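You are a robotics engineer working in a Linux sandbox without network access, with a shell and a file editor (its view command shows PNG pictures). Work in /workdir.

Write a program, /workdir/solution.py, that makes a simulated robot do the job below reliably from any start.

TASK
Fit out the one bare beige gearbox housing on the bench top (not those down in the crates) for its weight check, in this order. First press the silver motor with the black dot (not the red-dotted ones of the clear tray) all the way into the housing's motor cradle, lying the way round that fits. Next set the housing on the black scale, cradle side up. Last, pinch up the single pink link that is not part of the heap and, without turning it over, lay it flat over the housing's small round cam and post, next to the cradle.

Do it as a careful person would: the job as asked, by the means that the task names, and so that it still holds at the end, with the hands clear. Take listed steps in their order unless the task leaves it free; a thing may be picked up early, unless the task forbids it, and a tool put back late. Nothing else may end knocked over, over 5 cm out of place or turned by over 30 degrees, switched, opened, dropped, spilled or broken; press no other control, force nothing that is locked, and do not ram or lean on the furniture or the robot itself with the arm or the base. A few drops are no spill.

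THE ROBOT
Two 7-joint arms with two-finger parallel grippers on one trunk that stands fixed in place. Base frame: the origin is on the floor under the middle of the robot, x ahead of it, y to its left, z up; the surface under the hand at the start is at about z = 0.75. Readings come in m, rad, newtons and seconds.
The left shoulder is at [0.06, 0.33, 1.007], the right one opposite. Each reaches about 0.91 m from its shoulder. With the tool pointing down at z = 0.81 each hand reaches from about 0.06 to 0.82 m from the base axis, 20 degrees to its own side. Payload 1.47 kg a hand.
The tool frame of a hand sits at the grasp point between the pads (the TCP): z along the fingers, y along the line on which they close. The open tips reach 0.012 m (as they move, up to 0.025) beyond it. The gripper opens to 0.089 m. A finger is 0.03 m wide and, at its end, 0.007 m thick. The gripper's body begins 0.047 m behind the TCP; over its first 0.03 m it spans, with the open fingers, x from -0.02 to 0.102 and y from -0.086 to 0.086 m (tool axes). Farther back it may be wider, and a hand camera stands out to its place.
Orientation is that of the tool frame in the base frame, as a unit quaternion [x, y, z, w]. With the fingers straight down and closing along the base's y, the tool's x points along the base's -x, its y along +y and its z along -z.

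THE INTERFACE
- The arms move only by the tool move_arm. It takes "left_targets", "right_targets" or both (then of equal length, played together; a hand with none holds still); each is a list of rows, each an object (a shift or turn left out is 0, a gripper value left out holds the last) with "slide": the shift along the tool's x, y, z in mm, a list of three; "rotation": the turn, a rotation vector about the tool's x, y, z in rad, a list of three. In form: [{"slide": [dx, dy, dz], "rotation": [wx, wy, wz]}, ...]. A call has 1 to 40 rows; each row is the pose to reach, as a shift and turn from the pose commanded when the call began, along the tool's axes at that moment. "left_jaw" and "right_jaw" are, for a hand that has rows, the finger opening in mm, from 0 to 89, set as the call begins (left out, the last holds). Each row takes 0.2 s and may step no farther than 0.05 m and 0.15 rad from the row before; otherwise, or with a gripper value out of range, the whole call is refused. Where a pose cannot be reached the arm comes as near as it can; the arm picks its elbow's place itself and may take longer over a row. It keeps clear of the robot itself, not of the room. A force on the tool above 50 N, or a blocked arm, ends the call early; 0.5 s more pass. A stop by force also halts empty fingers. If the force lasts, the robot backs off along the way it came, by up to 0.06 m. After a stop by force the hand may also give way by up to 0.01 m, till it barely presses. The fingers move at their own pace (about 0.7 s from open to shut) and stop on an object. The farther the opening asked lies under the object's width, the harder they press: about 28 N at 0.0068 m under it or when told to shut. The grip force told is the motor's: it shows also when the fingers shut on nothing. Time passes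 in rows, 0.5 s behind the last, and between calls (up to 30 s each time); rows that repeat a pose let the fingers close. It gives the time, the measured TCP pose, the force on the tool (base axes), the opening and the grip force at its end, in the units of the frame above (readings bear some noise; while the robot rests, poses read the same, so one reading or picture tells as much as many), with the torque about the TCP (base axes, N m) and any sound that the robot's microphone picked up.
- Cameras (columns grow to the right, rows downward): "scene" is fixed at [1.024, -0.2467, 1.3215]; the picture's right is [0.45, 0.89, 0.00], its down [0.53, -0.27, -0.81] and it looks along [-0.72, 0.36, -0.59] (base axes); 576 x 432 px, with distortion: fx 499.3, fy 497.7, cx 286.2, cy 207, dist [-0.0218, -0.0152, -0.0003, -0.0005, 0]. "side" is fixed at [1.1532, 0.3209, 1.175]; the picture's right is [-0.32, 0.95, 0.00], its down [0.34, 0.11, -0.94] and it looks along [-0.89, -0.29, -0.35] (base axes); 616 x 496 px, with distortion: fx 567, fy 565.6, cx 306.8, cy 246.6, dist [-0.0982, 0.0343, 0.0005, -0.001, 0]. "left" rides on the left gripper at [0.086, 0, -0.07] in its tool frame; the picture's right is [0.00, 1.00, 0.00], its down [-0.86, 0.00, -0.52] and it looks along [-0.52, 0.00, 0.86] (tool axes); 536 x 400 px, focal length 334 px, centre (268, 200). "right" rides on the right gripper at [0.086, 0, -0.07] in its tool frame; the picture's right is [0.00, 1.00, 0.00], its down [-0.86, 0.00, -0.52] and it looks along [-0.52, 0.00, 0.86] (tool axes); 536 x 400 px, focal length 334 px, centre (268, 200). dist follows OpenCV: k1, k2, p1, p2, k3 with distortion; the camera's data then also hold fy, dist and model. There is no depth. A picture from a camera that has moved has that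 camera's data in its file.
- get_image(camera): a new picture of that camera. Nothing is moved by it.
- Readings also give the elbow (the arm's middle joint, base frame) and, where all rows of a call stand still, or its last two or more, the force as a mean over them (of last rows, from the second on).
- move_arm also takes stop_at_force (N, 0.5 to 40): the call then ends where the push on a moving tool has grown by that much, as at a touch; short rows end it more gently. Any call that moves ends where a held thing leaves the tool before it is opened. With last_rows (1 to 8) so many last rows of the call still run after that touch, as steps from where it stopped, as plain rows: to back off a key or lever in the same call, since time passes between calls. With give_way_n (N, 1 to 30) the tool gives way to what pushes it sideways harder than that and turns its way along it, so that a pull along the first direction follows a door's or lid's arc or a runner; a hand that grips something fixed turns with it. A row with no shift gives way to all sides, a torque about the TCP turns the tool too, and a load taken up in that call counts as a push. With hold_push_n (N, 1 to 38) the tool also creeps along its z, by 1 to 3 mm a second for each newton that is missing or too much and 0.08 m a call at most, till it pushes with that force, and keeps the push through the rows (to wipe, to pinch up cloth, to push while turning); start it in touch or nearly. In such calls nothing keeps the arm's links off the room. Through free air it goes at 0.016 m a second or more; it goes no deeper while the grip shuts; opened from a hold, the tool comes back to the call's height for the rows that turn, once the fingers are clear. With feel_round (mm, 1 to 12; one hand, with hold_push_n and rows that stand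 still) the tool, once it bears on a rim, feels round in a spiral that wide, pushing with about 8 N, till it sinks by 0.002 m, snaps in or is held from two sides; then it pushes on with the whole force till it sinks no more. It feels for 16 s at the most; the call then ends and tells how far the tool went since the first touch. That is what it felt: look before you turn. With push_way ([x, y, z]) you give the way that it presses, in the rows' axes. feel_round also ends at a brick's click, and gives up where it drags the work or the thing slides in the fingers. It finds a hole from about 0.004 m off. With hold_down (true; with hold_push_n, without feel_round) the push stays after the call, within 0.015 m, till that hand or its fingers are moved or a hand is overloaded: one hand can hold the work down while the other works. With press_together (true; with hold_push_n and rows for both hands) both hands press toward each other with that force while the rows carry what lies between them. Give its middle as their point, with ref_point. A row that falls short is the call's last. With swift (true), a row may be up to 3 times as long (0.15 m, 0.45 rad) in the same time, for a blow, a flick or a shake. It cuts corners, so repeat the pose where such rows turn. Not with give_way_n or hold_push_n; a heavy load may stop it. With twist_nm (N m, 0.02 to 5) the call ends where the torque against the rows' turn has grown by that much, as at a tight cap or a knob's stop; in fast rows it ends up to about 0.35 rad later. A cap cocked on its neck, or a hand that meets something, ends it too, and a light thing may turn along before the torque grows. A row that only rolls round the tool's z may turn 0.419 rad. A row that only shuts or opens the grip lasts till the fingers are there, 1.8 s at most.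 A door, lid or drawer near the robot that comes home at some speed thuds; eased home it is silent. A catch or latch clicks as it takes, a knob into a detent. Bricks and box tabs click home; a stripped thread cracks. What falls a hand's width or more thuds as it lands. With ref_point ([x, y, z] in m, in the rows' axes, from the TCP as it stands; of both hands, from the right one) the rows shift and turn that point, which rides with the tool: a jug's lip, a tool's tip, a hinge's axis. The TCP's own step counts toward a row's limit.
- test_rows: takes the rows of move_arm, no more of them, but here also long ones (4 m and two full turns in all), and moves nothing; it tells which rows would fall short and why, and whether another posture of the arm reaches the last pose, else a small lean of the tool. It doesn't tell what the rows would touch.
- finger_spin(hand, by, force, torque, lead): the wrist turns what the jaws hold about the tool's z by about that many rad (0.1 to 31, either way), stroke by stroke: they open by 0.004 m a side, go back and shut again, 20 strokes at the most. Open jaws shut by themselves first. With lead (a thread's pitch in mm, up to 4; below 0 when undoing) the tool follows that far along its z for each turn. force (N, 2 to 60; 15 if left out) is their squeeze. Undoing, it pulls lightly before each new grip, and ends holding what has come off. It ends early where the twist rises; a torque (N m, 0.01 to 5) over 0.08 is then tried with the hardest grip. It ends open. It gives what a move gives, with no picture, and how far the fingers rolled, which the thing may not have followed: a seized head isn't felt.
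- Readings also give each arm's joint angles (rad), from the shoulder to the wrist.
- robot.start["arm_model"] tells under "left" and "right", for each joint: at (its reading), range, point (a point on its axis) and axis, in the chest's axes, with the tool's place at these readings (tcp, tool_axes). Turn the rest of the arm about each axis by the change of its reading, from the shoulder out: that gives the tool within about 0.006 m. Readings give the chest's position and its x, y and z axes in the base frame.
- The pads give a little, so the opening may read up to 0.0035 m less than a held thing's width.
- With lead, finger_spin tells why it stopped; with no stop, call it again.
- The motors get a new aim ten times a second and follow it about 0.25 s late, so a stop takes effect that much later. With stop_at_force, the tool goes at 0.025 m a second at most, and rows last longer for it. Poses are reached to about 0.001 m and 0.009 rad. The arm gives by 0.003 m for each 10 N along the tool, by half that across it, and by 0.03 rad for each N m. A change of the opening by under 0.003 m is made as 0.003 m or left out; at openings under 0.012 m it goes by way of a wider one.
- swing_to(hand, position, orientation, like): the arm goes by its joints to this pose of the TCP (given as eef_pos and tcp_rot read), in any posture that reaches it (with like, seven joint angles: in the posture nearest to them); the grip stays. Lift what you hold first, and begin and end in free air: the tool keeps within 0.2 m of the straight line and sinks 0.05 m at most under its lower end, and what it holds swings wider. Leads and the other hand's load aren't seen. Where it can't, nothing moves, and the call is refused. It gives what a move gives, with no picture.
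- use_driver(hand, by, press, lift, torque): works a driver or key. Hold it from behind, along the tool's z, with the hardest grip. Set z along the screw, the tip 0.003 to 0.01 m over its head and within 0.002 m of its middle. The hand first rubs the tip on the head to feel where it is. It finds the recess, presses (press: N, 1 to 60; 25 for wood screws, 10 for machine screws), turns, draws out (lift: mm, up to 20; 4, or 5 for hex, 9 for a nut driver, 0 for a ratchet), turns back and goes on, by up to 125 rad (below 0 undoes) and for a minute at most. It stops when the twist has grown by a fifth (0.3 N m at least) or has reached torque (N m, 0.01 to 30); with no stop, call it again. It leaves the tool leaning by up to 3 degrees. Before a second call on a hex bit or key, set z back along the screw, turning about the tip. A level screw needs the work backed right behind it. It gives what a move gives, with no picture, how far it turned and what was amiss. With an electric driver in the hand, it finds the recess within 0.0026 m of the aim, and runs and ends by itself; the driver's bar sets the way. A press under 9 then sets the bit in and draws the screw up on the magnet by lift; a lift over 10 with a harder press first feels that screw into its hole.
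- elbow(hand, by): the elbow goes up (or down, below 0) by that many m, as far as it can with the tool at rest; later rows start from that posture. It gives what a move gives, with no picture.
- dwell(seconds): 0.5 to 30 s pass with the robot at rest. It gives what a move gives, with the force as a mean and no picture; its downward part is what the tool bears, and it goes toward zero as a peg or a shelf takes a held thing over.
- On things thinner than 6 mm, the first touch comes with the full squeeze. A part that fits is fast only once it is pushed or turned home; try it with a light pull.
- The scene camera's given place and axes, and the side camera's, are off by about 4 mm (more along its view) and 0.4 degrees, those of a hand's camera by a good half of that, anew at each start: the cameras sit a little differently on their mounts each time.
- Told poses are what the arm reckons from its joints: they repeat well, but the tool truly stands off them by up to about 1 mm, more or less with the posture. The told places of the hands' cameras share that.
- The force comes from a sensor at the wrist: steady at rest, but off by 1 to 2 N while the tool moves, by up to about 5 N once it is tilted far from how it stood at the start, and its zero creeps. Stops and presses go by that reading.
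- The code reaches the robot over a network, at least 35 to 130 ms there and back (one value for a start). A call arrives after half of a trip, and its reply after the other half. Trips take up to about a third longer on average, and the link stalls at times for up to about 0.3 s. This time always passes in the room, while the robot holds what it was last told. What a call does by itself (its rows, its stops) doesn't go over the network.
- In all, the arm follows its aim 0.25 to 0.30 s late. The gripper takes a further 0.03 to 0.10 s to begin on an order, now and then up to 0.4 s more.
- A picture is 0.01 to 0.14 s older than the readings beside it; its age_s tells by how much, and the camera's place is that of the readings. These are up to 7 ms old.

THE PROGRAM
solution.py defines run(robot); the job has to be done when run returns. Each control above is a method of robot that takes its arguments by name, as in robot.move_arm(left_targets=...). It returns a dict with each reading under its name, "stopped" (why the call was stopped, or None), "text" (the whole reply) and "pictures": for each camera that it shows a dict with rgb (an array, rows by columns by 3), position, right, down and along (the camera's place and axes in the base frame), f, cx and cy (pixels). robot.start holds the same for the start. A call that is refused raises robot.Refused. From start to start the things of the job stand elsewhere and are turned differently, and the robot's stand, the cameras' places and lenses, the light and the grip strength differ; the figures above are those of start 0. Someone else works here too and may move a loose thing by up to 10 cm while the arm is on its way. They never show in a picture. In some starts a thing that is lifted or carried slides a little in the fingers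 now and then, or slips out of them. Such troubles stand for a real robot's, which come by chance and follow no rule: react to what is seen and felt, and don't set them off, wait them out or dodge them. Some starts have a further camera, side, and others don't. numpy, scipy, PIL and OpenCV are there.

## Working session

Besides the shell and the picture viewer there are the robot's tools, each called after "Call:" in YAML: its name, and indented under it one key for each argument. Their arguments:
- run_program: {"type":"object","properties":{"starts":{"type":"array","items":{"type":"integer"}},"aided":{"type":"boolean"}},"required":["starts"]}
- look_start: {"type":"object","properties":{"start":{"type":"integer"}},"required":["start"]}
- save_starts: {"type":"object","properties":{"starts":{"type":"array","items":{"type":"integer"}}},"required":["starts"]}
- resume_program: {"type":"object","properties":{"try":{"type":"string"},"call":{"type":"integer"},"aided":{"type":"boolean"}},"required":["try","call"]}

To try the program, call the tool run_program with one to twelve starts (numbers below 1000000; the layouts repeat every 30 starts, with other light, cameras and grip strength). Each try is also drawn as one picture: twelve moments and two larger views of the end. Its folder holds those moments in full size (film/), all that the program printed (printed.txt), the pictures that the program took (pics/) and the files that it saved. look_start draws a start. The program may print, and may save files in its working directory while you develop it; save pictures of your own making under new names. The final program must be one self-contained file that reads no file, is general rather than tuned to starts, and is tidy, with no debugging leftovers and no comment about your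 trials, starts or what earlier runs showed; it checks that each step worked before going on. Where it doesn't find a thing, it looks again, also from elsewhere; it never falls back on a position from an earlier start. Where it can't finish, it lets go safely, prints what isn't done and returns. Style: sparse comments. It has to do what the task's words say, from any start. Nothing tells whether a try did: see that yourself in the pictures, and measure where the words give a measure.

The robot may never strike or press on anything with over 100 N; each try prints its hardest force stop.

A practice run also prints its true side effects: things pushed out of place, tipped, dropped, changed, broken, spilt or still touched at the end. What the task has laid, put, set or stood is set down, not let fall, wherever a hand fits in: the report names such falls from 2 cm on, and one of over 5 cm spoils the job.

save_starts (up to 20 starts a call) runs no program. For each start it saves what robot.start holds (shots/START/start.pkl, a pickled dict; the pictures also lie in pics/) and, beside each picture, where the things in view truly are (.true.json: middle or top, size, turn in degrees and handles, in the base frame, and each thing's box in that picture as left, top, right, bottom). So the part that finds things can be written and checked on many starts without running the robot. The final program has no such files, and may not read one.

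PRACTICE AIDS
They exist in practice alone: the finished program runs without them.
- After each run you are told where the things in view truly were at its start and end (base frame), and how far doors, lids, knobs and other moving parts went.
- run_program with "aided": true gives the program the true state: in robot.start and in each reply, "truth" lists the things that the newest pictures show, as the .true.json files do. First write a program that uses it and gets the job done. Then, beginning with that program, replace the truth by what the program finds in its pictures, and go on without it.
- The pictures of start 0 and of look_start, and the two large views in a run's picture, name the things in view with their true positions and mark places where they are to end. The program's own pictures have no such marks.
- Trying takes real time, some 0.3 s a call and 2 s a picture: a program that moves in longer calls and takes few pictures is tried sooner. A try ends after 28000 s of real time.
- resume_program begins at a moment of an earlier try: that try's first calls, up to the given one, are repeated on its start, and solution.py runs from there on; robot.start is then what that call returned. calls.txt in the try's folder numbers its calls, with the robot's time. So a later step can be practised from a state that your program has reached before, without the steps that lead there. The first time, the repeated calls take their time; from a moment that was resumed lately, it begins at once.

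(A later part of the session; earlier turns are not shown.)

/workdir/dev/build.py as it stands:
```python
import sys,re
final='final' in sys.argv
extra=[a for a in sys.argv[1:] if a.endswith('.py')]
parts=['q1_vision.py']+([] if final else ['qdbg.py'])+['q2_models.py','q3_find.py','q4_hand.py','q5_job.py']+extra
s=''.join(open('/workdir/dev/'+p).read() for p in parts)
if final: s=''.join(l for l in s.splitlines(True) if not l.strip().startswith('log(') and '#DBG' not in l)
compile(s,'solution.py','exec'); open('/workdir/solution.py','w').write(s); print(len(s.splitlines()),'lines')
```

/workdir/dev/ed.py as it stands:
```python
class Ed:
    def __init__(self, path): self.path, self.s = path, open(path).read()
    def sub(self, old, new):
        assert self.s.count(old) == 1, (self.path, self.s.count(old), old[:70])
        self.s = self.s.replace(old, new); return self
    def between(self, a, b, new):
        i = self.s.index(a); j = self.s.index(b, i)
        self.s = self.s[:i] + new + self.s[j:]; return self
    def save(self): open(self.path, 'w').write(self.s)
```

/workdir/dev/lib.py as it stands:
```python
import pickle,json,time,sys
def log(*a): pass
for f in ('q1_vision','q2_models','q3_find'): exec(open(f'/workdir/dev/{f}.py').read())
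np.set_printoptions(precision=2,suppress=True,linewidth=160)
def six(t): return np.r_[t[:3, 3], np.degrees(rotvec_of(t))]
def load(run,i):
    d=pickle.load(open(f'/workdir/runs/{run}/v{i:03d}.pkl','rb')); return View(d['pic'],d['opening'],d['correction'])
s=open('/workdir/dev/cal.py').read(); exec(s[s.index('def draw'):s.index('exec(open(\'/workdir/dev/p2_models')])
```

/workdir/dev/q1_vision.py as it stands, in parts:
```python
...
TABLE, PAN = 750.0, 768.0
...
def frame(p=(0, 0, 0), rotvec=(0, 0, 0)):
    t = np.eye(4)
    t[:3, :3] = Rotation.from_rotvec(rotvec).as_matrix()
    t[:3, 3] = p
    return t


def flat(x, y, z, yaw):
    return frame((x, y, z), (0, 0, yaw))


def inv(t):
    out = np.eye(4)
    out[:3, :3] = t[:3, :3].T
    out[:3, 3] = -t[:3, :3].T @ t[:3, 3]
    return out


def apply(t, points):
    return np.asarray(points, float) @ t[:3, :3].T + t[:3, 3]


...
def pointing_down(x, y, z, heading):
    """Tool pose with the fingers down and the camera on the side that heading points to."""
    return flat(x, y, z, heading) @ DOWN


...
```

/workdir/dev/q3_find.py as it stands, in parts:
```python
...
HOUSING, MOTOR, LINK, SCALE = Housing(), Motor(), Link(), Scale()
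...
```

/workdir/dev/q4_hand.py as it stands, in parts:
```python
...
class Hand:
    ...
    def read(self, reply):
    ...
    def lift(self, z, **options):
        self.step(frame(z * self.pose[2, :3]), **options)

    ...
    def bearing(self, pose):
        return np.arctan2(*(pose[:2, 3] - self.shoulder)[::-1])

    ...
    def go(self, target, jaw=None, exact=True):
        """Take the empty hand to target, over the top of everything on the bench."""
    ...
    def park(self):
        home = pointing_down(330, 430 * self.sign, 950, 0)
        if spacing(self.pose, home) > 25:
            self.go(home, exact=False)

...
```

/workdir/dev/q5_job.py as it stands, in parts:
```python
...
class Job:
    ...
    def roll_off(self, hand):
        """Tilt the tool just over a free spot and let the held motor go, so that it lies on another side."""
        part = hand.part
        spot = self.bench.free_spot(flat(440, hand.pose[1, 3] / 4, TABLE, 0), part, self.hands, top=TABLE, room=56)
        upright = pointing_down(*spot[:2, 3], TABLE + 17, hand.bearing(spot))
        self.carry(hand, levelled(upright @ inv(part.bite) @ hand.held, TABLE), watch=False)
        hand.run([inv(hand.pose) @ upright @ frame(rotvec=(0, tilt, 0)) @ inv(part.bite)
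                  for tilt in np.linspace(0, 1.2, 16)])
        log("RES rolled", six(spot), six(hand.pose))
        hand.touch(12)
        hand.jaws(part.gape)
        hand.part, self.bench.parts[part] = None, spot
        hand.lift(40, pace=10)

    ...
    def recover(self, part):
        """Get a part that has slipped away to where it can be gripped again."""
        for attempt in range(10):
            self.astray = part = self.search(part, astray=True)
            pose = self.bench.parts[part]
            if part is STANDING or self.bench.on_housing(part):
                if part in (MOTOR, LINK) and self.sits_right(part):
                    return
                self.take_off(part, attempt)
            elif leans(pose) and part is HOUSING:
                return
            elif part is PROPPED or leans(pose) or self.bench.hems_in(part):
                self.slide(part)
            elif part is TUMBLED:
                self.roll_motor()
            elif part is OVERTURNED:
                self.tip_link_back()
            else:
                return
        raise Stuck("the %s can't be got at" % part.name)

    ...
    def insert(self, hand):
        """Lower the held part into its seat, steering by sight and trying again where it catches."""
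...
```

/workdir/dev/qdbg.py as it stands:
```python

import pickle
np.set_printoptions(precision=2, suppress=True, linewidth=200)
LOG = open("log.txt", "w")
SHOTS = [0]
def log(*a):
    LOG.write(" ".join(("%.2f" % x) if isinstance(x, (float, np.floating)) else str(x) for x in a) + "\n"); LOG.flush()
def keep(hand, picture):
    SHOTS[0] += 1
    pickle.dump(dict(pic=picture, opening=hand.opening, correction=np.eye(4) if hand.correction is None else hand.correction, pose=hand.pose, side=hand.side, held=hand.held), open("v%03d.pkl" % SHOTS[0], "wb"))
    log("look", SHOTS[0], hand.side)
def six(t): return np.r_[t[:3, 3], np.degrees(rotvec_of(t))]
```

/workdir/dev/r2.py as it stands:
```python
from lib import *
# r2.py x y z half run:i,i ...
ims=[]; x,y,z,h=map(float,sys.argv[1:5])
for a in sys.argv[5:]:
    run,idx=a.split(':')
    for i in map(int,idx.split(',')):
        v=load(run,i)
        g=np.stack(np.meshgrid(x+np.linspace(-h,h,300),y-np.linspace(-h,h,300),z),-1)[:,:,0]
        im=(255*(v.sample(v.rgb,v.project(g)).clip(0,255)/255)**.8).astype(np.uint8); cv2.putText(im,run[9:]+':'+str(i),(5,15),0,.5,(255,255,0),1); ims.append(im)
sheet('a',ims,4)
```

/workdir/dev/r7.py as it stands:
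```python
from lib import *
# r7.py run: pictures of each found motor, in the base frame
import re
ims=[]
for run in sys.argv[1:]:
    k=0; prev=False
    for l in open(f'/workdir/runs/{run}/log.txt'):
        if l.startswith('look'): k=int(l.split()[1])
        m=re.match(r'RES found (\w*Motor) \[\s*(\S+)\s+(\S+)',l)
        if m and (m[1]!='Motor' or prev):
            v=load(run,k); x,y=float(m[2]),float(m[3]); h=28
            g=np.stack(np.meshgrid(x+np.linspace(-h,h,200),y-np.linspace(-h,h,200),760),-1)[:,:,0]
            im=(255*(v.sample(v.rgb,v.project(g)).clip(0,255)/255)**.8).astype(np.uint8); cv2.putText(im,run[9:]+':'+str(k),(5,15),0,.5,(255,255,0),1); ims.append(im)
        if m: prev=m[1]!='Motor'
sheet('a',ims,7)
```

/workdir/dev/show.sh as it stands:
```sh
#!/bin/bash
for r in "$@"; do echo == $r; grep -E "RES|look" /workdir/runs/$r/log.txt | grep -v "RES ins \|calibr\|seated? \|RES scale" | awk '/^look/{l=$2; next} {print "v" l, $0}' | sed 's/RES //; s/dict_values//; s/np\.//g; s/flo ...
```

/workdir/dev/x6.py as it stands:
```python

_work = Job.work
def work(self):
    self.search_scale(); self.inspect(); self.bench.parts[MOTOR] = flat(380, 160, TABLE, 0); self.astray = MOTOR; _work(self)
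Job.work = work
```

```bash
cd /workdir/dev; grep -E "RES ins |TROUB|RES picked" ../runs/039_start83/log.txt | sed 's/RES //; s/  */ /g' | awk '/CAUGHT/||!/^ins/{print; next}' | cut -c1-110; grep -E "^hold|RES ins " ../runs/039_start83/log.txt | sed 's/  */ /g' | sed -n 68,80p | cut -c1-110
```

```text
picked motor 36.50 23.20 [ 0.22 -0.37 0.04 0.01 -0. -1.16] 0.87
ins [0.07 0.99 9.4 ] aim [0. 0.] turn 0.18 push 2.40 CAUGHT
ins [-0.08 0.13 9.4 ] aim [0. 0.] turn 0.26 push 3.20 CAUGHT
ins [ 0.25 -0.06 9.4 ] aim [ 0. -0.1] turn 0.19 push 2.80 CAUGHT
ins [-0.39 -0.11 9.49] aim [ 0. -0.1] turn 0.47 push 2.00 CAUGHT
ins [-0.04 0.22 9.43] aim [0. 0.2] turn -0.02 push 4.80 CAUGHT
TROUBLE the motor shifted in the fingers
picked motor 36.50 27.80 [ 0.27 -0.17 -0.34 -0. 0. 0.49] 1.00
ins [-0.24 0.06 9.4 ] aim [0. 0.] turn 0.11 push 2.70 CAUGHT
ins [-0.29 -0.01 9.43] aim [ 0. -0.1] turn 0.23 push 2.70 CAUGHT
ins [-0.07 -0.18 9.19] aim [ 0. -0.2] turn 0.19 push 1.30 CAUGHT
ins [-0.19 0.27 9.77] aim [0.1 0.2] turn 0.21 push 2.70 CAUGHT
ins [ 0.14 -0.38 9.17] aim [ 0.1 -0.2] turn -0.11 push 2.50 CAUGHT
picked housing 52.00 27.40 [-0.14 -0.13 0.27 -0.06 -0.03 -0.09] 0.84
picked housing 52.00 23.90 [-0.2 0.96 -0.17 0.07 -0.07 -0.28] 0.83
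picked link 29.30 23.30 [ 0.58 0.11 -0. 0.01 -0.01 0.21] 0.94
ins [-0.02 -0.1 3.55] aim [0. 0.] turn -0.69 push 2.10 CAUGHT
ins [0.35 0.42 3.36] aim [0. 0.2] turn 0.18 push 1.90 CAUGHT
ins [ 0.47 -0.42 3.7 ] aim [0. 0.1] turn -0.20 push 1.90 CAUGHT
ins [-0.15 -0.16 3.45] aim [0. 0.2] turn -0.24 push 1.40 CAUGHT
ins [-0.16 0.26 3.32] aim [0. 0.2] turn 0.48 push 2.60 CAUGHT
ins [0.05 0.17 3.51] aim [0.2 0.1] turn 0.02 push 2.20 CAUGHT
ins [-0.36 -0.79 3.55] aim [ 0.1 -0.3] turn -0.04 push 2.20 CAUGHT
hold [ 0.2 -0.01 -0. 0.01 0.02 0.72] 0.93
RES ins [0.18 0.08 9.49] aim [0. 0.2] turn 0.12 push -0.20 
hold [ 0.2 -0.01 -0. 0.01 0.02 0.75] 0.94
RES ins [0.16 0.1 9.47] aim [0. 0.2] turn 0.07 push 0.10 
hold [ 0.2 -0.01 -0. 0.01 0.01 0.84] 0.98
RES ins [-0.04 0.22 9.43] aim [0. 0.2] turn -0.02 push 4.80 CAUGHT
hold [ 0.2 -0.01 -0. 0.01 0.01 0.84] 0.93
RES ins [ 0.11 0.12 10.25] aim [ 0. -0.3] turn 0.05 push -0.30 
hold [ 0.19 -0.01 -0. 0.01 0.02 0.75] 0.95
RES ins [-0.06 -0.07 11.25] aim [ 0. -0.3] turn 0.10 push 0.00 
hold [-1.15 -0.01 -0. -0.01 0.02 0.43] 0.98
hold [-0.4 0.1 -0. -0.01 0.01 0.76] 0.99
hold [-0.4 0.1 -0. -0.01 0.01 0.79] 0.99
```

```bash
cd /workdir/dev; sed -n '/^look 51/,/^look 56/p' ../runs/039_start85/log.txt | sed 's/  */ /g' | cut -c1-190; python r2.py 568 -84 785 32 039_start85:52,53,54,55
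```

```text
look 51 right
hold [ 0.04 -0.13 0. 0.01 -0. 0.33] 0.88
follow housing [ 576.94 -70.87 768.49 0.08 0.01 -179.94] 0.77
RES ins [ 0.51 -0.51 8.62] aim [0. 0.] turn 0.17 push 0.00 
step right [562.2 -83.4 813.1] 109 jaw None 29.10 22.60 0.00 [-0.43 0.85 1.1 1.8 -0.88 1.06 -0.9 ]
look 52 right
hold [ 0.06 -0.13 0. 0.01 0. 0.3 ] 0.93
follow housing [576.94 -70.6 768.29 -0.09 -0.01 179.97] 0.73
RES ins [-0.31 -0.42 5.05] aim [0. 0.] turn -0.40 push -0.20 
step right [562.4 -84. 812.9] 109 jaw None 29.10 22.70 0.20 [-0.42 0.86 1.09 1.78 -0.87 1.09 -0.91]
look 53 right
hold [ 0.27 -1.7 0. 0.01 -0. -1.31] 0.94
RES TROUBLE the link shifted in the fingers
step right [561.3 -84. 814.1] 109 jaw None 20.40 0.00 0.30 stopped in row 1 (right hand): the held thing left the tool; the commanded pose is now the [-0.42 0.86 1.1 1.78 -0.87 1.09 -0.91]
look 54 right
hold [ 2.41 -2. -0. 0. -0. -3.61] 0.00
step right [560.7 -84. 844.2] 109 jaw None 20.10 0.00 0.30 [-0.44 0.81 1.14 1.77 -0.82 1.14 -0.94]
step right [561.8 -84.5 875.1] 109 jaw None 20.10 0.10 0.50 [-0.46 0.77 1.18 1.74 -0.77 1.19 -0.96]
step right [510.8 -86.6 875.2] 0 jaw 89 88.80 0.00 0.40 [-0.32 0.12 0.83 2.36 -1.07 0.38 1.44]
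step right [511. -87.3 865.1] 0 jaw 89 88.80 0.00 0.50 [-0.3 0.16 0.81 2.35 -1.12 0.4 1.48]
look 55 right
follow housing [ 577.09 -68.92 768.23 0. -0. -176.78] 0.19
spot housing [0.9 0.18 0.13 0.12 0.07]
spot link [0.6 0.48 0.44 0.4 0.35 0.34 0.33 0.33 0.32 0.32 0.32 0.31 0.3 0.3 0.28 0.24 0.23 0.21]
spot link [0.98 0.68 0.46 0.29 0.28 0.28 0.27 0.27 0.26 0.26 0.25 0.24 0.24 0.23 0.23 0.22 0.19 0.18]
RES found Link [ 571.11 -84.71 783.21 0. 0. -178.95] 0.00
step right [511.3 -87.8 875. ] 0 jaw None 88.80 0.10 0.20 [-0.32 0.13 0.83 2.36 -1.04 0.4 1.42]
step right [586.2 -60.5 875.1] 91 jaw 68.00 68.10 0.10 0.20 [-0.33 0.81 1.08 1.61 -0.75 1.2 -0.68]
step right [586.5 -61.6 821.6] 91 jaw 68.00 68.10 0.10 0.30 [-0.31 0.88 1.03 1.65 -0.83 1.11 -0.64]
look 56 right
```

View /workdir/dev/a.png

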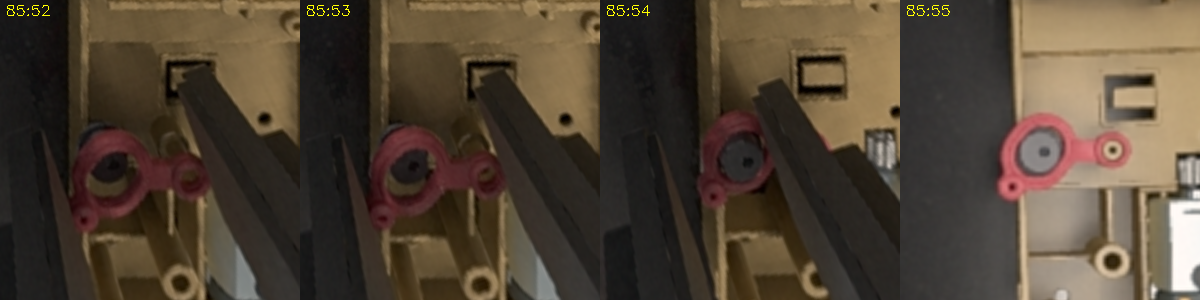

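```bash
cd /workdir/runs; grep -B1 "RES rolled" 03[2-9]*/log.txt | grep step | sed 's/  */ /g; s/log.txt-step//' | cut -c1-200; grep -c "blocked" 03[5-9]*/log.txt | grep -v ":0"; grep "blocked" 03[5-9]*/log.txt | sed 's/  */ /g' | cut -c1-210; grep -n "blocked" 039_start77/*.txt | grep -v log.txt | cut -c1-400; ls 039_start77 | grep -v pkl; ls 039_start77/film
```

```text
032_start15/ left [425.2 13.9 780.6] -41 jaw None 36.50 24.90 -0.30 
032_start15/ left [424.8 9.8 780.5] -42 jaw None 36.70 23.10 -0.10 
032_start16/ left [426.6 38.9 784.1] -38 jaw None 19.50 23.50 -0.70 
032_start16/ left [426.7 16.3 784.2] -41 jaw None 37.00 20.30 -0.60 
032_start16/ right [426.8 -15.6 784. ] 41 jaw None 36.30 18.80 0.10 stopped in row 16 (right hand): the arm was blocked (forearm on something outside); the co
037_start71/ left [425.5 58.3 785. ] -37 jaw None 36.40 24.40 -0.80 stopped in row 16 (left hand): the arm was blocked (forearm on something outside); the com [ 0.04 1.04 0.55 2.65 -0.07 -1.59 -0.55]
037_start71/ left [425.1 21.1 780.8] -41 jaw None 36.70 24.40 -0.90 [ 1.42 1.12 -0.68 2.59 0.07 -1.52 0.69]
037_start71/ left [425.2 13.7 781.4] -41 jaw None 36.40 24.80 -1.00 [ 1.14 0.97 -0.41 2.57 0.04 -1.52 0.38]
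038_start70/ left [425.7 113.6 783.7] -31 jaw None 20.00 27.70 0.40 [ 1.97 -1.09 -1.93 2.77 -3.05 0.86 1.9 ]
038_start70/ left [409.7 -13.7 786.3] -45 jaw None 36.80 22.30 0.50 stopped in row 16 (left hand): the arm was blocked (forearm on something outside); the com [ 0.8 0.87 -0.01 2.57 0.02 -1.49 0.01]
038_start70/ right [408.3 -34. 781.4] 40 jaw None 36.80 24.50 -1.10 [ 0.88 0.92 -0.16 2.64 0.02 -1.61 0.14]
038_start70/ right [408.7 -33.6 780.3] 41 jaw None 36.80 23.80 -0.80 [ 1.26 1.04 -0.51 2.64 0.08 -1.59 0.5 ]
038_start70/ right [413. -36.8 781.2] 40 jaw None 36.80 22.70 -0.70 [ 1.28 1.04 -0.53 2.64 0.09 -1.58 0.53]
038_start70/ right [409.5 -34. 779.4] 41 jaw None 36.80 24.40 -0.90 [ 1.35 1.08 -0.59 2.64 0.1 -1.58 0.59]
039_start77/ left [424.8 37.7 781. ] -38 jaw None 36.90 24.80 1.80 [ 0.77 0.9 -0.08 2.61 0.02 -1.57 0.08]
039_start77/ left [425.6 14.6 786.9] -41 jaw None 36.90 24.10 2.10 stopped in row 16 (left hand): the arm was blocked (hand on something outside); the comman [ 1.27 1. -0.53 2.59 0.05 -1.51 0.5 ]
039_start77/ left [420.8 12.3 798.2] -42 jaw None 37.20 23.40 2.20 stopped in row 16 (left hand): the arm was blocked (hand on something outside); the comman [ 1.23 0.93 -0.48 2.62 0.04 -1.5 0.42]
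039_start77/ left [421.2 8.7 798.4] -41 jaw None 36.90 28.00 2.10 stopped in row 16 (left hand): the arm was blocked (hand on something outside); the comman [ 1.25 0.93 -0.5 2.61 0.04 -1.49 0.45]
037_start71/log.txt:2
038_start70/log.txt:2
039_start77/log.txt:5
037_start71/log.txt:step left [425.5 58.3 785. ] -37 jaw None 36.40 24.40 -0.80 stopped in row 16 (left hand): the arm was blocked (forearm on something outside); the com [ 0.04 1.04 0.55 2.65 -0.07 -1.59 -0.55
037_start71/log.txt:step left [425.4 58.1 784.6] -37 jaw None 36.40 24.40 -0.30 stopped in row 4 (left hand): the arm was blocked (forearm on something outside); the comm [ 0.05 1.04 0.55 2.65 -0.07 -1.59 -0.55
038_start70/log.txt:step left [409.7 -13.7 786.3] -45 jaw None 36.80 22.30 0.50 stopped in row 16 (left hand): the arm was blocked (forearm on something outside); the com [ 0.8 0.87 -0.01 2.57 0.02 -1.49 0.01]
038_start70/log.txt:step left [409.9 -12.8 786.9] -45 jaw None 36.80 22.60 0.10 stopped in row 3 (left hand): the arm was blocked (forearm on something outside); the comm [ 0.8 0.87 -0.01 2.57 0.02 -1.49 0.01]
039_start77/log.txt:step left [425. 38.1 781.6] -39 jaw None 36.90 24.40 1.90 stopped in row 5 (left hand): the arm was blocked (forearm on something outside); the comm [ 0.77 0.91 -0.08 2.61 0.02 -1.57 0.07]
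039_start77/log.txt:step left [425.6 14.6 786.9] -41 jaw None 36.90 24.10 2.10 stopped in row 16 (left hand): the arm was blocked (hand on something outside); the comman [ 1.27 1. -0.53 2.59 0.05 -1.51 0.5 ]
039_start77/log.txt:step left [426.4 15.7 788.2] -41 jaw None 36.90 24.60 2.00 stopped in row 4 (left hand): the arm was blocked (hand on something outside); the command [ 1.27 1. -0.53 2.59 0.06 -1.51 0.49]
039_start77/log.txt:step left [420.8 12.3 798.2] -42 jaw None 37.20 23.40 2.20 stopped in row 16 (left hand): the arm was blocked (hand on something outside); the comman [ 1.23 0.93 -0.48 2.62 0.04 -1.5 0.42]
039_start77/log.txt:step left [421.2 8.7 798.4] -41 jaw None 36.90 28.00 2.10 stopped in row 16 (left hand): the arm was blocked (hand on something outside); the comman [ 1.25 0.93 -0.5 2.61 0.04 -1.49 0.45]
calls.txt
film
film.png
log.txt
pics
printed.txt
solution.py
00_0s.png
01_28s.png
02_54s.png
03_79s.png
04_103s.png
05_135s.png
06_161s.png
07_204s.png
08_258s.png
09_324s.png
10_403s.png
11_483s.png
```

```bash
cd /workdir/dev; cat > x7.py <<'E'

def fk_points(robot, hand):
    m = robot.start["arm_model"][hand.side]
    joints = m["joints"] if "joints" in m else m
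    T = np.eye(4); pts = []
    for j, q in zip(joints, hand.joints):
        p, a = 1000 * np.array(j["point"]), np.array(j["axis"])
        pts.append(apply(T, p))
        T = T @ frame(p) @ frame(rotvec=a * (q - j["at"])) @ frame(-p)
    return np.array(pts) + 1000 * np.array(robot.start["chest position"])

def run(robot):
    job = Job(robot)
    log(str(robot.start["arm_model"]["left"])[:1500])
    for hand in job.hands:
        job.hands[hand.sign > 0].park()
        for y, off in ((0, 0), (0, 65), (0, -65), (100, 65), (100, -65), (-60, 65), (-60, -65)):
            spot = flat(440, y * hand.sign, TABLE, 0)
            upright = pointing_down(*spot[:2, 3], TABLE + 17 + 60, hand.bearing(spot) + hand.sign * np.radians(off))
            hand.go(upright @ inv(MOTOR.bite), jaw=36)
            for a, b in ((0, 1.0), (1.0, 1.2)):
                hand.run([inv(hand.pose) @ upright @ frame(rotvec=(0, tilt, 0)) @ inv(MOTOR.bite) for tilt in np.linspace(a, b, int(13 * (b - a)) + 2)])
                log("RES", hand.side, y, off, b, hand.joints, "z", (fk_points(robot, hand)[3:, 2] - 60 - TABLE).round(), hand.wound, hand.stopped)
            hand.lift(40)
E
python build.py x7.py
```

```text
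1460 lines
```

Call:
run_program:
  starts: [0]
  aided: true

```text
start 0: the program crashed; ended at 19 s after 6 calls; force stops 0; side effects: none; picture: runs/040_start0/film.png
truly, at the start (base frame, m): bare housing middle [0.428, 0.337, 0.761], turned 81.0 degrees; parts scale pan top [0.577, -0.07, 0.768], turned 90.0 degrees; crank link middle [0.36, 0.056, 0.752], turned -154.0 degrees; cam and post top [0.415, 0.354, 0.765], turned 81.0 degrees; black-dotted motor middle [0.443, 0.08, 0.757], turned 90.0 degrees; parts scale middle [0.595, -0.07, 0.759], turned 90.0 degrees; reject dish middle [0.54, 0.135, 0.762], turned 90.0 degrees; parts scale tare button middle [0.681, -0.015, 0.769], slid to -0.0 (shut 0.0, open 0.002); marker pen middle [0.61, 0.13, 0.759], turned 102.0 degrees; rubber stamp middle [0.65, -0.22, 0.789], turned -180.0 degrees; toy motor middle [0.727, 0.106, 0.772], turned 91.0 degrees; piece counter middle [0.75, 0.015, 0.759], turned 90.0 degrees; toy motor middle [0.726, 0.131, 0.772], turned 92.0 degrees; count key middle [0.768, 0.006, 0.768], slid to -0.0 (shut 0.0, open 0.002); zero key middle [0.768, 0.03, 0.768], slid to -0.0 (shut 0.0, open 0.002); toy motor middle [0.725, 0.156, 0.772], turned 91.0 degrees
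truly, at the end (base frame, m): bare housing middle [0.428, 0.337, 0.761], turned 81.0 degrees; parts scale pan top [0.577, -0.07, 0.768], turned 90.0 degrees; crank link middle [0.36, 0.056, 0.752], turned -154.0 degrees; cam and post top [0.415, 0.354, 0.765], turned 81.0 degrees; black-dotted motor middle [0.443, 0.08, 0.757], turned 90.0 degrees; reject dish middle [0.54, 0.135, 0.762], turned 90.0 degrees; parts scale middle [0.595, -0.07, 0.759], turned 90.0 degrees; marker pen middle [0.61, 0.13, 0.759], turned 102.0 degrees; parts scale tare button middle [0.681, -0.015, 0.769], slid to -0.0 (shut 0.0, open 0.002); toy motor middle [0.727, 0.106, 0.772], turned 91.0 degrees; rubber stamp middle [0.65, -0.22, 0.789], turned -180.0 degrees; toy motor middle [0.726, 0.131, 0.772], turned 92.0 degrees; piece counter middle [0.75, 0.015, 0.759], turned 90.0 degrees; toy motor middle [0.725, 0.156, 0.772], turned 91.0 degrees; ink pad middle [0.575, -0.325, 0.758], turned 90.0 degrees; toy motor middle [0.725, 0.181, 0.772], turned 92.0 degrees
truly, parts that move: parts scale tare button slides from 0 (shut) to 2 (open) mm: -0 at the start, -0 to -0 on the way, -0 at the end; count key slides from 0 (shut) to 2 (open) mm: -0 at the start, -0 to -0 on the way, -0 at the end; zero key slides from 0 (shut) to 2 (open) mm: -0 at the start, -0 to -0 on the way, -0 at the end
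Traceback (most recent call last):
  File "solution.py", line 1459, in run
    log("RES", hand.side, y, off, b, hand.joints, "z", (fk_points(robot, hand)[3:, 2] - 60 - TABLE).round(), hand.wound, hand.stopped)
                                                        ~~~~~~~~~^^^^^^^^^^^^^
  File "solution.py", line 1443, in fk_points
    p, a = 1000 * np.array(j["point"]), np.array(j["axis"])
                           ~^^^^^^^^^
TypeError: string indices must be integers, not 'str'
```

```bash
cd /workdir/dev; head -1 ../runs/040_start0/log.txt | cut -c1-1300
```

```text
{'at': [-1.08594, -0.70721, 0.75957, 2.26125, 0.46967, 1.44915, 2.61922], 'range': [[-3.05433, 3.05433], [-2.02458, 2.05949], [-3.05433, 3.05433], [-0.05236, 3.15905], [-3.05433, 3.05433], [-1.65806, 3.10669], [-3.05433, 3.05433]], 'point': [[0.06, 0.33, 0.0], [0.06, 0.33, 0.0], [-0.0287, 0.1616, 0.2227], [0.0167, 0.1703, 0.2475], [0.3362, 0.3136, 0.2747], [0.3362, 0.3136, 0.2747], [0.4022, 0.3513, 0.1778]], 'axis': [[0.0, 0.0, -1.0], [-0.8847, 0.4661, 0.0], [0.3029, 0.5749, -0.7601], [-0.3975, 0.8011, 0.4474], [-0.8607, -0.4946, 0.1209], [-0.4985, 0.8669, -0.0021], [-0.0014, 0.0015, 1.0]], 'slides': [False, False, False, False, False, False, False], 'tcp': [0.4024, 0.3511, 0.028], 'tool_axes': [[-1.0, 0.0006, -0.0014], [0.0006, 1.0, -0.0015], [0.0014, -0.0015, -1.0]]}
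```

```bash
cd /workdir/dev; python - <<'E'
s=open('x7.py').read()
s=s.replace('''    joints = m["joints"] if "joints" in m else m
''','''    joints = [dict(point=p, axis=a, at=t) for p, a, t in zip(m["point"], m["axis"], m["at"])]
''')
open('x7.py','w').write(s)
E
python build.py x7.py
```

```text
1460 lines
```

Call:
run_program:
  starts: [0]
  aided: true

```text
start 0: the program ran to its end; ended at 187 s after 78 calls; force stops 0; side effects: none; picture: runs/041_start0/film.png
truly, at the start (base frame, m): bare housing middle [0.428, 0.337, 0.761], turned 81.0 degrees; parts scale pan top [0.577, -0.07, 0.768], turned 90.0 degrees; crank link middle [0.36, 0.056, 0.752], turned -154.0 degrees; cam and post top [0.415, 0.354, 0.765], turned 81.0 degrees; black-dotted motor middle [0.443, 0.08, 0.757], turned 90.0 degrees; parts scale middle [0.595, -0.07, 0.759], turned 90.0 degrees; reject dish middle [0.54, 0.135, 0.762], turned 90.0 degrees; parts scale tare button middle [0.681, -0.015, 0.769], slid to -0.0 (shut 0.0, open 0.002); marker pen middle [0.61, 0.13, 0.759], turned 102.0 degrees; rubber stamp middle [0.65, -0.22, 0.789], turned -180.0 degrees; toy motor middle [0.727, 0.106, 0.772], turned 91.0 degrees; piece counter middle [0.75, 0.015, 0.759], turned 90.0 degrees; toy motor middle [0.726, 0.131, 0.772], turned 92.0 degrees; count key middle [0.768, 0.006, 0.768], slid to -0.0 (shut 0.0, open 0.002); zero key middle [0.768, 0.03, 0.768], slid to -0.0 (shut 0.0, open 0.002); toy motor middle [0.725, 0.156, 0.772], turned 91.0 degrees
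truly, at the end (base frame, m): bare housing middle [0.428, 0.337, 0.761], turned 81.0 degrees; parts scale pan top [0.577, -0.07, 0.768], turned 90.0 degrees; crank link middle [0.36, 0.056, 0.752], turned -154.0 degrees; cam and post top [0.415, 0.354, 0.765], turned 81.0 degrees; black-dotted motor middle [0.443, 0.08, 0.757], turned 90.0 degrees; reject dish middle [0.54, 0.135, 0.762], turned 90.0 degrees; parts scale middle [0.595, -0.07, 0.759], turned 90.0 degrees; marker pen middle [0.61, 0.13, 0.759], turned 102.0 degrees; parts scale tare button middle [0.681, -0.015, 0.769], slid to -0.0 (shut 0.0, open 0.002); toy motor middle [0.727, 0.106, 0.772], turned 91.0 degrees; toy motor middle [0.726, 0.131, 0.772], turned 92.0 degrees; toy motor middle [0.725, 0.156, 0.772], turned 91.0 degrees; toy motor middle [0.725, 0.181, 0.772], turned 92.0 degrees; piece counter middle [0.75, 0.015, 0.759], turned 90.0 degrees; zero key middle [0.768, 0.03, 0.768], slid to -0.0 (shut 0.0, open 0.002); count key middle [0.768, 0.006, 0.768], slid to -0.0 (shut 0.0, open 0.002)
truly, parts that move: parts scale tare button slides from 0 (shut) to 2 (open) mm: -0 at the start, -0 to -0 on the way, -0 at the end; count key slides from 0 (shut) to 2 (open) mm: -0 at the start, -0 to -0 on the way, -0 at the end; zero key slides from 0 (shut) to 2 (open) mm: -0 at the start, -0 to -0 on the way, -0 at the end; contact arm turns from -4 (shut) to 100 (open) degrees: 100 at the start, 100 to 100 on the way, 100 at the end
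```

```bash
cd /workdir/dev; grep "RES [lr]" ../runs/041_start0/log.txt | sed 's/  */ /g' | cut -c1-150
```

```text
RES left 0 0 1.00 [-0.67 0.37 1.3 2.52 -2.9 0.5 2.57] z [465. 222. 222. 115.] True None
RES left 0 0 1.20 [-0.99 1.33 1.3 2.67 -3.05 0.89 1.71] z [255. 131. 131. 86.] True None
RES left 0 65 1.00 [ 0.84 0.36 0.27 2.19 -1.32 1.16 2.47] z [454. 217. 217. 115.] False None
RES left 0 65 1.20 [ 0.95 0.47 0.26 2.15 -1.41 1.36 2.6 ] z [435. 181. 181. 85.] False None
RES left 0 -65 1.00 [-0.14 0.39 0.51 2.2 1.13 0.93 -2.4 ] z [451. 214. 214. 115.] False None
RES left 0 -65 1.20 [-0.18 0.51 0.48 2.16 1.21 1.08 -2.53] z [431. 179. 179. 85.] False None
RES left 100 65 1.00 [ 0.21 0.31 0.81 2.37 -1.38 1.29 2.57] z [465. 221. 221. 115.] False None
RES left 100 65 1.20 [ 0.36 0.46 0.75 2.33 -1.47 1.55 2.7 ] z [443. 185. 185. 86.] False None
RES left 100 -65 1.00 [ 0.13 0.21 -0.02 2.38 1.24 1.09 -2.51] z [472. 220. 220. 116.] False None
RES left 100 -65 1.20 [ 0.04 0.34 -0.03 2.34 1.32 1.29 -2.67] z [455. 182. 182. 84.] False None
RES left -60 65 1.00 [ 1.26 0.45 -0.13 2.05 -1.23 1.04 2.37] z [439. 213. 213. 114.] False None
RES left -60 65 1.20 [ 1.35 0.55 -0.14 2.02 -1.32 1.2 2.52] z [420. 177. 177. 85.] False None
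RES left -60 -65 1.00 [-0.06 0.51 0.56 2.06 1.05 0.88 -2.3 ] z [431. 210. 210. 115.] False None
RES left -60 -65 1.20 [-0.14 0.62 0.59 2.04 1.13 1. -2.44] z [409. 175. 175. 85.] False None
RES right 0 0 1.00 [ 1.14 0.45 -0.46 2.74 -0.12 -1.02 0.23] z [441. 105. 105. 115.] True None
RES right 0 0 1.20 [ 1.1 0.7 -0.4 2.69 -0.03 -1.41 0.27] z [390. 50. 50. 83.] True None
RES right 0 65 1.00 [ 0.86 0.36 0.26 2.19 -1.32 1.15 2.47] z [453. 217. 217. 114.] False None
RES right 0 65 1.20 [ 0.95 0.47 0.24 2.15 -1.42 1.35 2.59] z [436. 182. 182. 86.] False None
RES right 0 -65 1.00 [-0.12 0.39 0.49 2.2 1.13 0.94 -2.39] z [451. 215. 215. 116.] False None
RES right 0 -65 1.20 [-0.2 0.51 0.5 2.17 1.2 1.08 -2.53] z [430. 177. 177. 84.] False None
RES right 100 65 1.00 [ 0.21 0.3 0.81 2.37 -1.37 1.28 2.57] z [466. 222. 222. 116.] False None
RES right 100 65 1.20 [ 0.38 0.46 0.74 2.33 -1.46 1.55 2.7 ] z [442. 183. 183. 84.] False None
RES right 100 -65 1.00 [ 0.12 0.21 -0.02 2.38 1.25 1.09 -2.52] z [472. 220. 220. 116.] False None
RES right 100 -65 1.20 [ 0.04 0.34 -0.03 2.34 1.32 1.29 -2.67] z [456. 184. 184. 86.] False None
RES right -60 65 1.00 [ 1.26 0.45 -0.12 2.05 -1.22 1.03 2.37] z [438. 213. 213. 114.] False None
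RES right -60 65 1.20 [ 1.35 0.55 -0.14 2.02 -1.32 1.2 2.51] z [421. 178. 178. 85.] False None
RES right -60 -65 1.00 [-0.06 0.51 0.57 2.07 1.05 0.88 -2.3 ] z [432. 210. 210. 115.] False None
RES right -60 -65 1.20 [-0.12 0.62 0.56 2.03 1.14 1.01 -2.45] z [410. 174. 174. 84.] False None
```

```bash
cd /workdir/dev; cat > /tmp/e.py <<'E'
import sys; sys.path.insert(0,'/workdir/dev')
from ed import Ed
Ed('/workdir/dev/q5_job.py').sub('''        upright = pointing_down(*spot[:2, 3], TABLE + 17, hand.bearing(spot))
''','''        # Tilted sideways rather than towards its shoulder, the hand keeps the forearm off the bench.
        upright = pointing_down(*spot[:2, 3], TABLE + 17, hand.bearing(spot) + 1.1 * hand.sign)
''').sub('np.linspace(0, 1.2, 16)','np.linspace(0, 1.05, 14)').sub('for attempt in range(10):','for attempt in range(12):').save()
E
python /tmp/e.py; python build.py x6.py
```

```text
1442 lines
```

Call:
resume_program:
  try: "037_start70"
  call: 80

```text
start 70: the program ran to its end; ended at 726 s after 537 calls; force stops 0; side effects: none; picture: runs/042_start70/film.png
truly, at the start (base frame, m): bare housing middle [0.314, 0.194, 0.761], turned -66.0 degrees; parts scale pan top [0.577, -0.07, 0.768], turned 90.0 degrees; crank link middle [0.439, 0.04, 0.752], turned -23.0 degrees; cam and post top [0.334, 0.187, 0.765], turned -66.0 degrees; parts scale middle [0.595, -0.07, 0.759], turned 90.0 degrees; black-dotted motor middle [0.443, 0.08, 0.757], turned 90.0 degrees; parts scale tare button middle [0.681, -0.015, 0.769], slid to -0.0 (shut 0.0, open 0.002); reject dish middle [0.54, 0.135, 0.762], turned 90.0 degrees; rubber stamp middle [0.65, -0.22, 0.789], turned -180.0 degrees; marker pen middle [0.61, 0.13, 0.759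], turned 102.0 degrees; ink pad middle [0.575, -0.325, 0.758], turned 90.0 degrees; contact arm middle [0.806, -0.1, 0.826], turned to 100.0 degrees (shut -4.0, open 100.0); piece counter middle [0.75, 0.015, 0.759], turned 90.0 degrees; toy motor middle [0.727, 0.107, 0.772], turned 92.0 degrees; count key middle [0.768, 0.006, 0.768], slid to -0.0 (shut 0.0, open 0.002); zero key middle [0.768, 0.03, 0.768], slid to -0.0 (shut 0.0, open 0.002)
truly, at the end (base frame, m): bare housing middle [0.578, -0.068, 0.779], turned -180.0 degrees; parts scale pan top [0.577, -0.07, 0.768], turned 90.0 degrees; crank link middle [0.564, -0.085, 0.785], turned -179.0 degrees; cam and post top [0.563, -0.084, 0.783], turned -180.0 degrees; black-dotted motor middle [0.594, -0.104, 0.777], turned -180.0 degrees; parts scale middle [0.595, -0.07, 0.759], turned 90.0 degrees; parts scale tare button middle [0.681, -0.015, 0.769], slid to -0.0 (shut 0.0, open 0.002); rubber stamp middle [0.65, -0.22, 0.789], turned -180.0 degrees; piece counter middle [0.75, 0.015, 0.759], turned 90.0 degrees; count key middle [0.768, 0.006, 0.768], slid to -0.0 (shut 0.0, open 0.002); marker pen middle [0.61, 0.13, 0.759], turned 102.0 degrees; reject dish middle [0.54, 0.135, 0.762], turned 90.0 degrees; zero key middle [0.768, 0.03, 0.768], slid to -0.0 (shut 0.0, open 0.002); toy motor middle [0.727, 0.107, 0.772], turned 92.0 degrees; toy motor middle [0.726, 0.132, 0.772], turned 93.0 degrees; toy motor middle [0.77, 0.108, 0.772], turned 92.0 degrees
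truly, parts that move: parts scale tare button slides from 0 (shut) to 2 (open) mm: -0 at the start, -0 to -0 on the way, -0 at the end; contact arm turns from -4 (shut) to 100 (open) degrees: 100 at the start, 100 to 100 on the way, 100 at the end; count key slides from 0 (shut) to 2 (open) mm: -0 at the start, -0 to -0 on the way, -0 at the end; zero key slides from 0 (shut) to 2 (open) mm: -0 at the start, -0 to -0 on the way, -0 at the end
Trying again: the motor shifted in the fingers
Trying again: the motor doesn't sit right
Trying again: the housing shifted in the fingers
```

```bash
cd /workdir/dev; ./show.sh 042_start70 | grep -v "tumbled \|inspect"; grep -c blocked ../runs/042_start70/log.txt; python r7.py 042_start70
```

```text
== 042_start70
v6 found Housing [314.78 193.09 750. 0. 0. -66.32] 0.02
v9 found StandingMotor [373.81 164.88 750. 0. 0. 113.43] 0.00
v9 take off motor [ 50.09 42.5 0.66 0.07 -0.01 179.79] [752.5 752.5] 20
v9 pinched 20.00 28.00 -0.40
v9 rolled [439. 106. 750. 0. 0. 0.] [ 425.9 97.8 783.2 -137.24 -40.02 -79.7 ]
v9 unwound left [ 419.9 330.2 970.1 -180. 0.36 -0.36] [-0. -0.37 0. 2.4 0. 1.11 -0. ]
v10 found TumbledMotor [434.13 100.92 750. 0. 0. -50.5 ] 0.00
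v10 roll 36.80 27.80
v10 rolled [411. -18. 750. 0. 0. 0.] [ 395.5 -22.7 783.4 -146.47 -23.84 -85.07]
v11 found TumbledMotor [409.25 -15.52 750. 0. 0. 18.97] 0.00
v11 roll 36.80 22.30
v11 rolled [427. -26. 750. 0. 0. 0.] [ 411.8 -31.1 783.5 -145.95 -24.32 -85.14]
v11 unwound left [419.7 330.4 970.4 180. 0.18 0. ] [ 0.01 -0.37 -0.01 2.4 -0. 1.11 0. ]
v12 found TumbledMotor [424.35 -24.26 750. 0. 0. 23.52] 0.00
v12 roll 36.80 27.40
v12 rolled [427. -26. 750. 0. 0. 0.] [ 412.2 -32.1 783.5 -146.58 -24.34 -84.52]
v13 found Motor [429.71 -24.85 750. 0. 0. 16.96] 0.00
v16 picked motor 36.40 22.60 [-0. -0.25 0.56 -0. 0.01 0.63] 0.92
v50 TROUBLE the motor shifted in the fingers
v53 picked motor 36.40 27.80 [ 0.07 -0.29 0.09 0. -0.01 0.41] 0.87
v99 TROUBLE the motor doesn't sit right
v100 found Motor [337.05 224.29 760.45 -0. 0. -67.16] 0.00
v101 take off motor [-15.85 34.55 10.87 -0.01 0.03 -3.52] [763.58 769.63 769.63] 36.40
v101 pinched 28.00 28.10 3.35
v102 found Motor [315.72 269.6 751.2 -0. 0. -65.5 ] 0.00
v103 take off motor [-17.29 34.55 1.62 -0.03 0.02 -2.02] [763.57 769.62 769.62] 36.40
v103 pinched 36.80 27.90 0.86
v104 found Motor [308.54 316.1 750. 0. 0. -67.65] 0.00
v107 picked motor 36.40 23.00 [ 0.17 -0.28 0.41 0.01 0. 0.72] 0.88
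v140 picked housing 52.00 23.60 [-0.16 0.2 0.24 -0.11 -0. -0.08] 0.87
v141 TROUBLE the housing shifted in the fingers
v145 picked housing 52.00 22.60 [-0.1 0.1 0.04 -0.19 0.03 -0.01] 0.79
v152 found Link [439.49 39.22 750. 0. 0. -23.36] 0.01
v154 picked link 29.20 27.50 [ 0.57 -0.1 -0. 0.01 0. 0.06] 0.88
0
```

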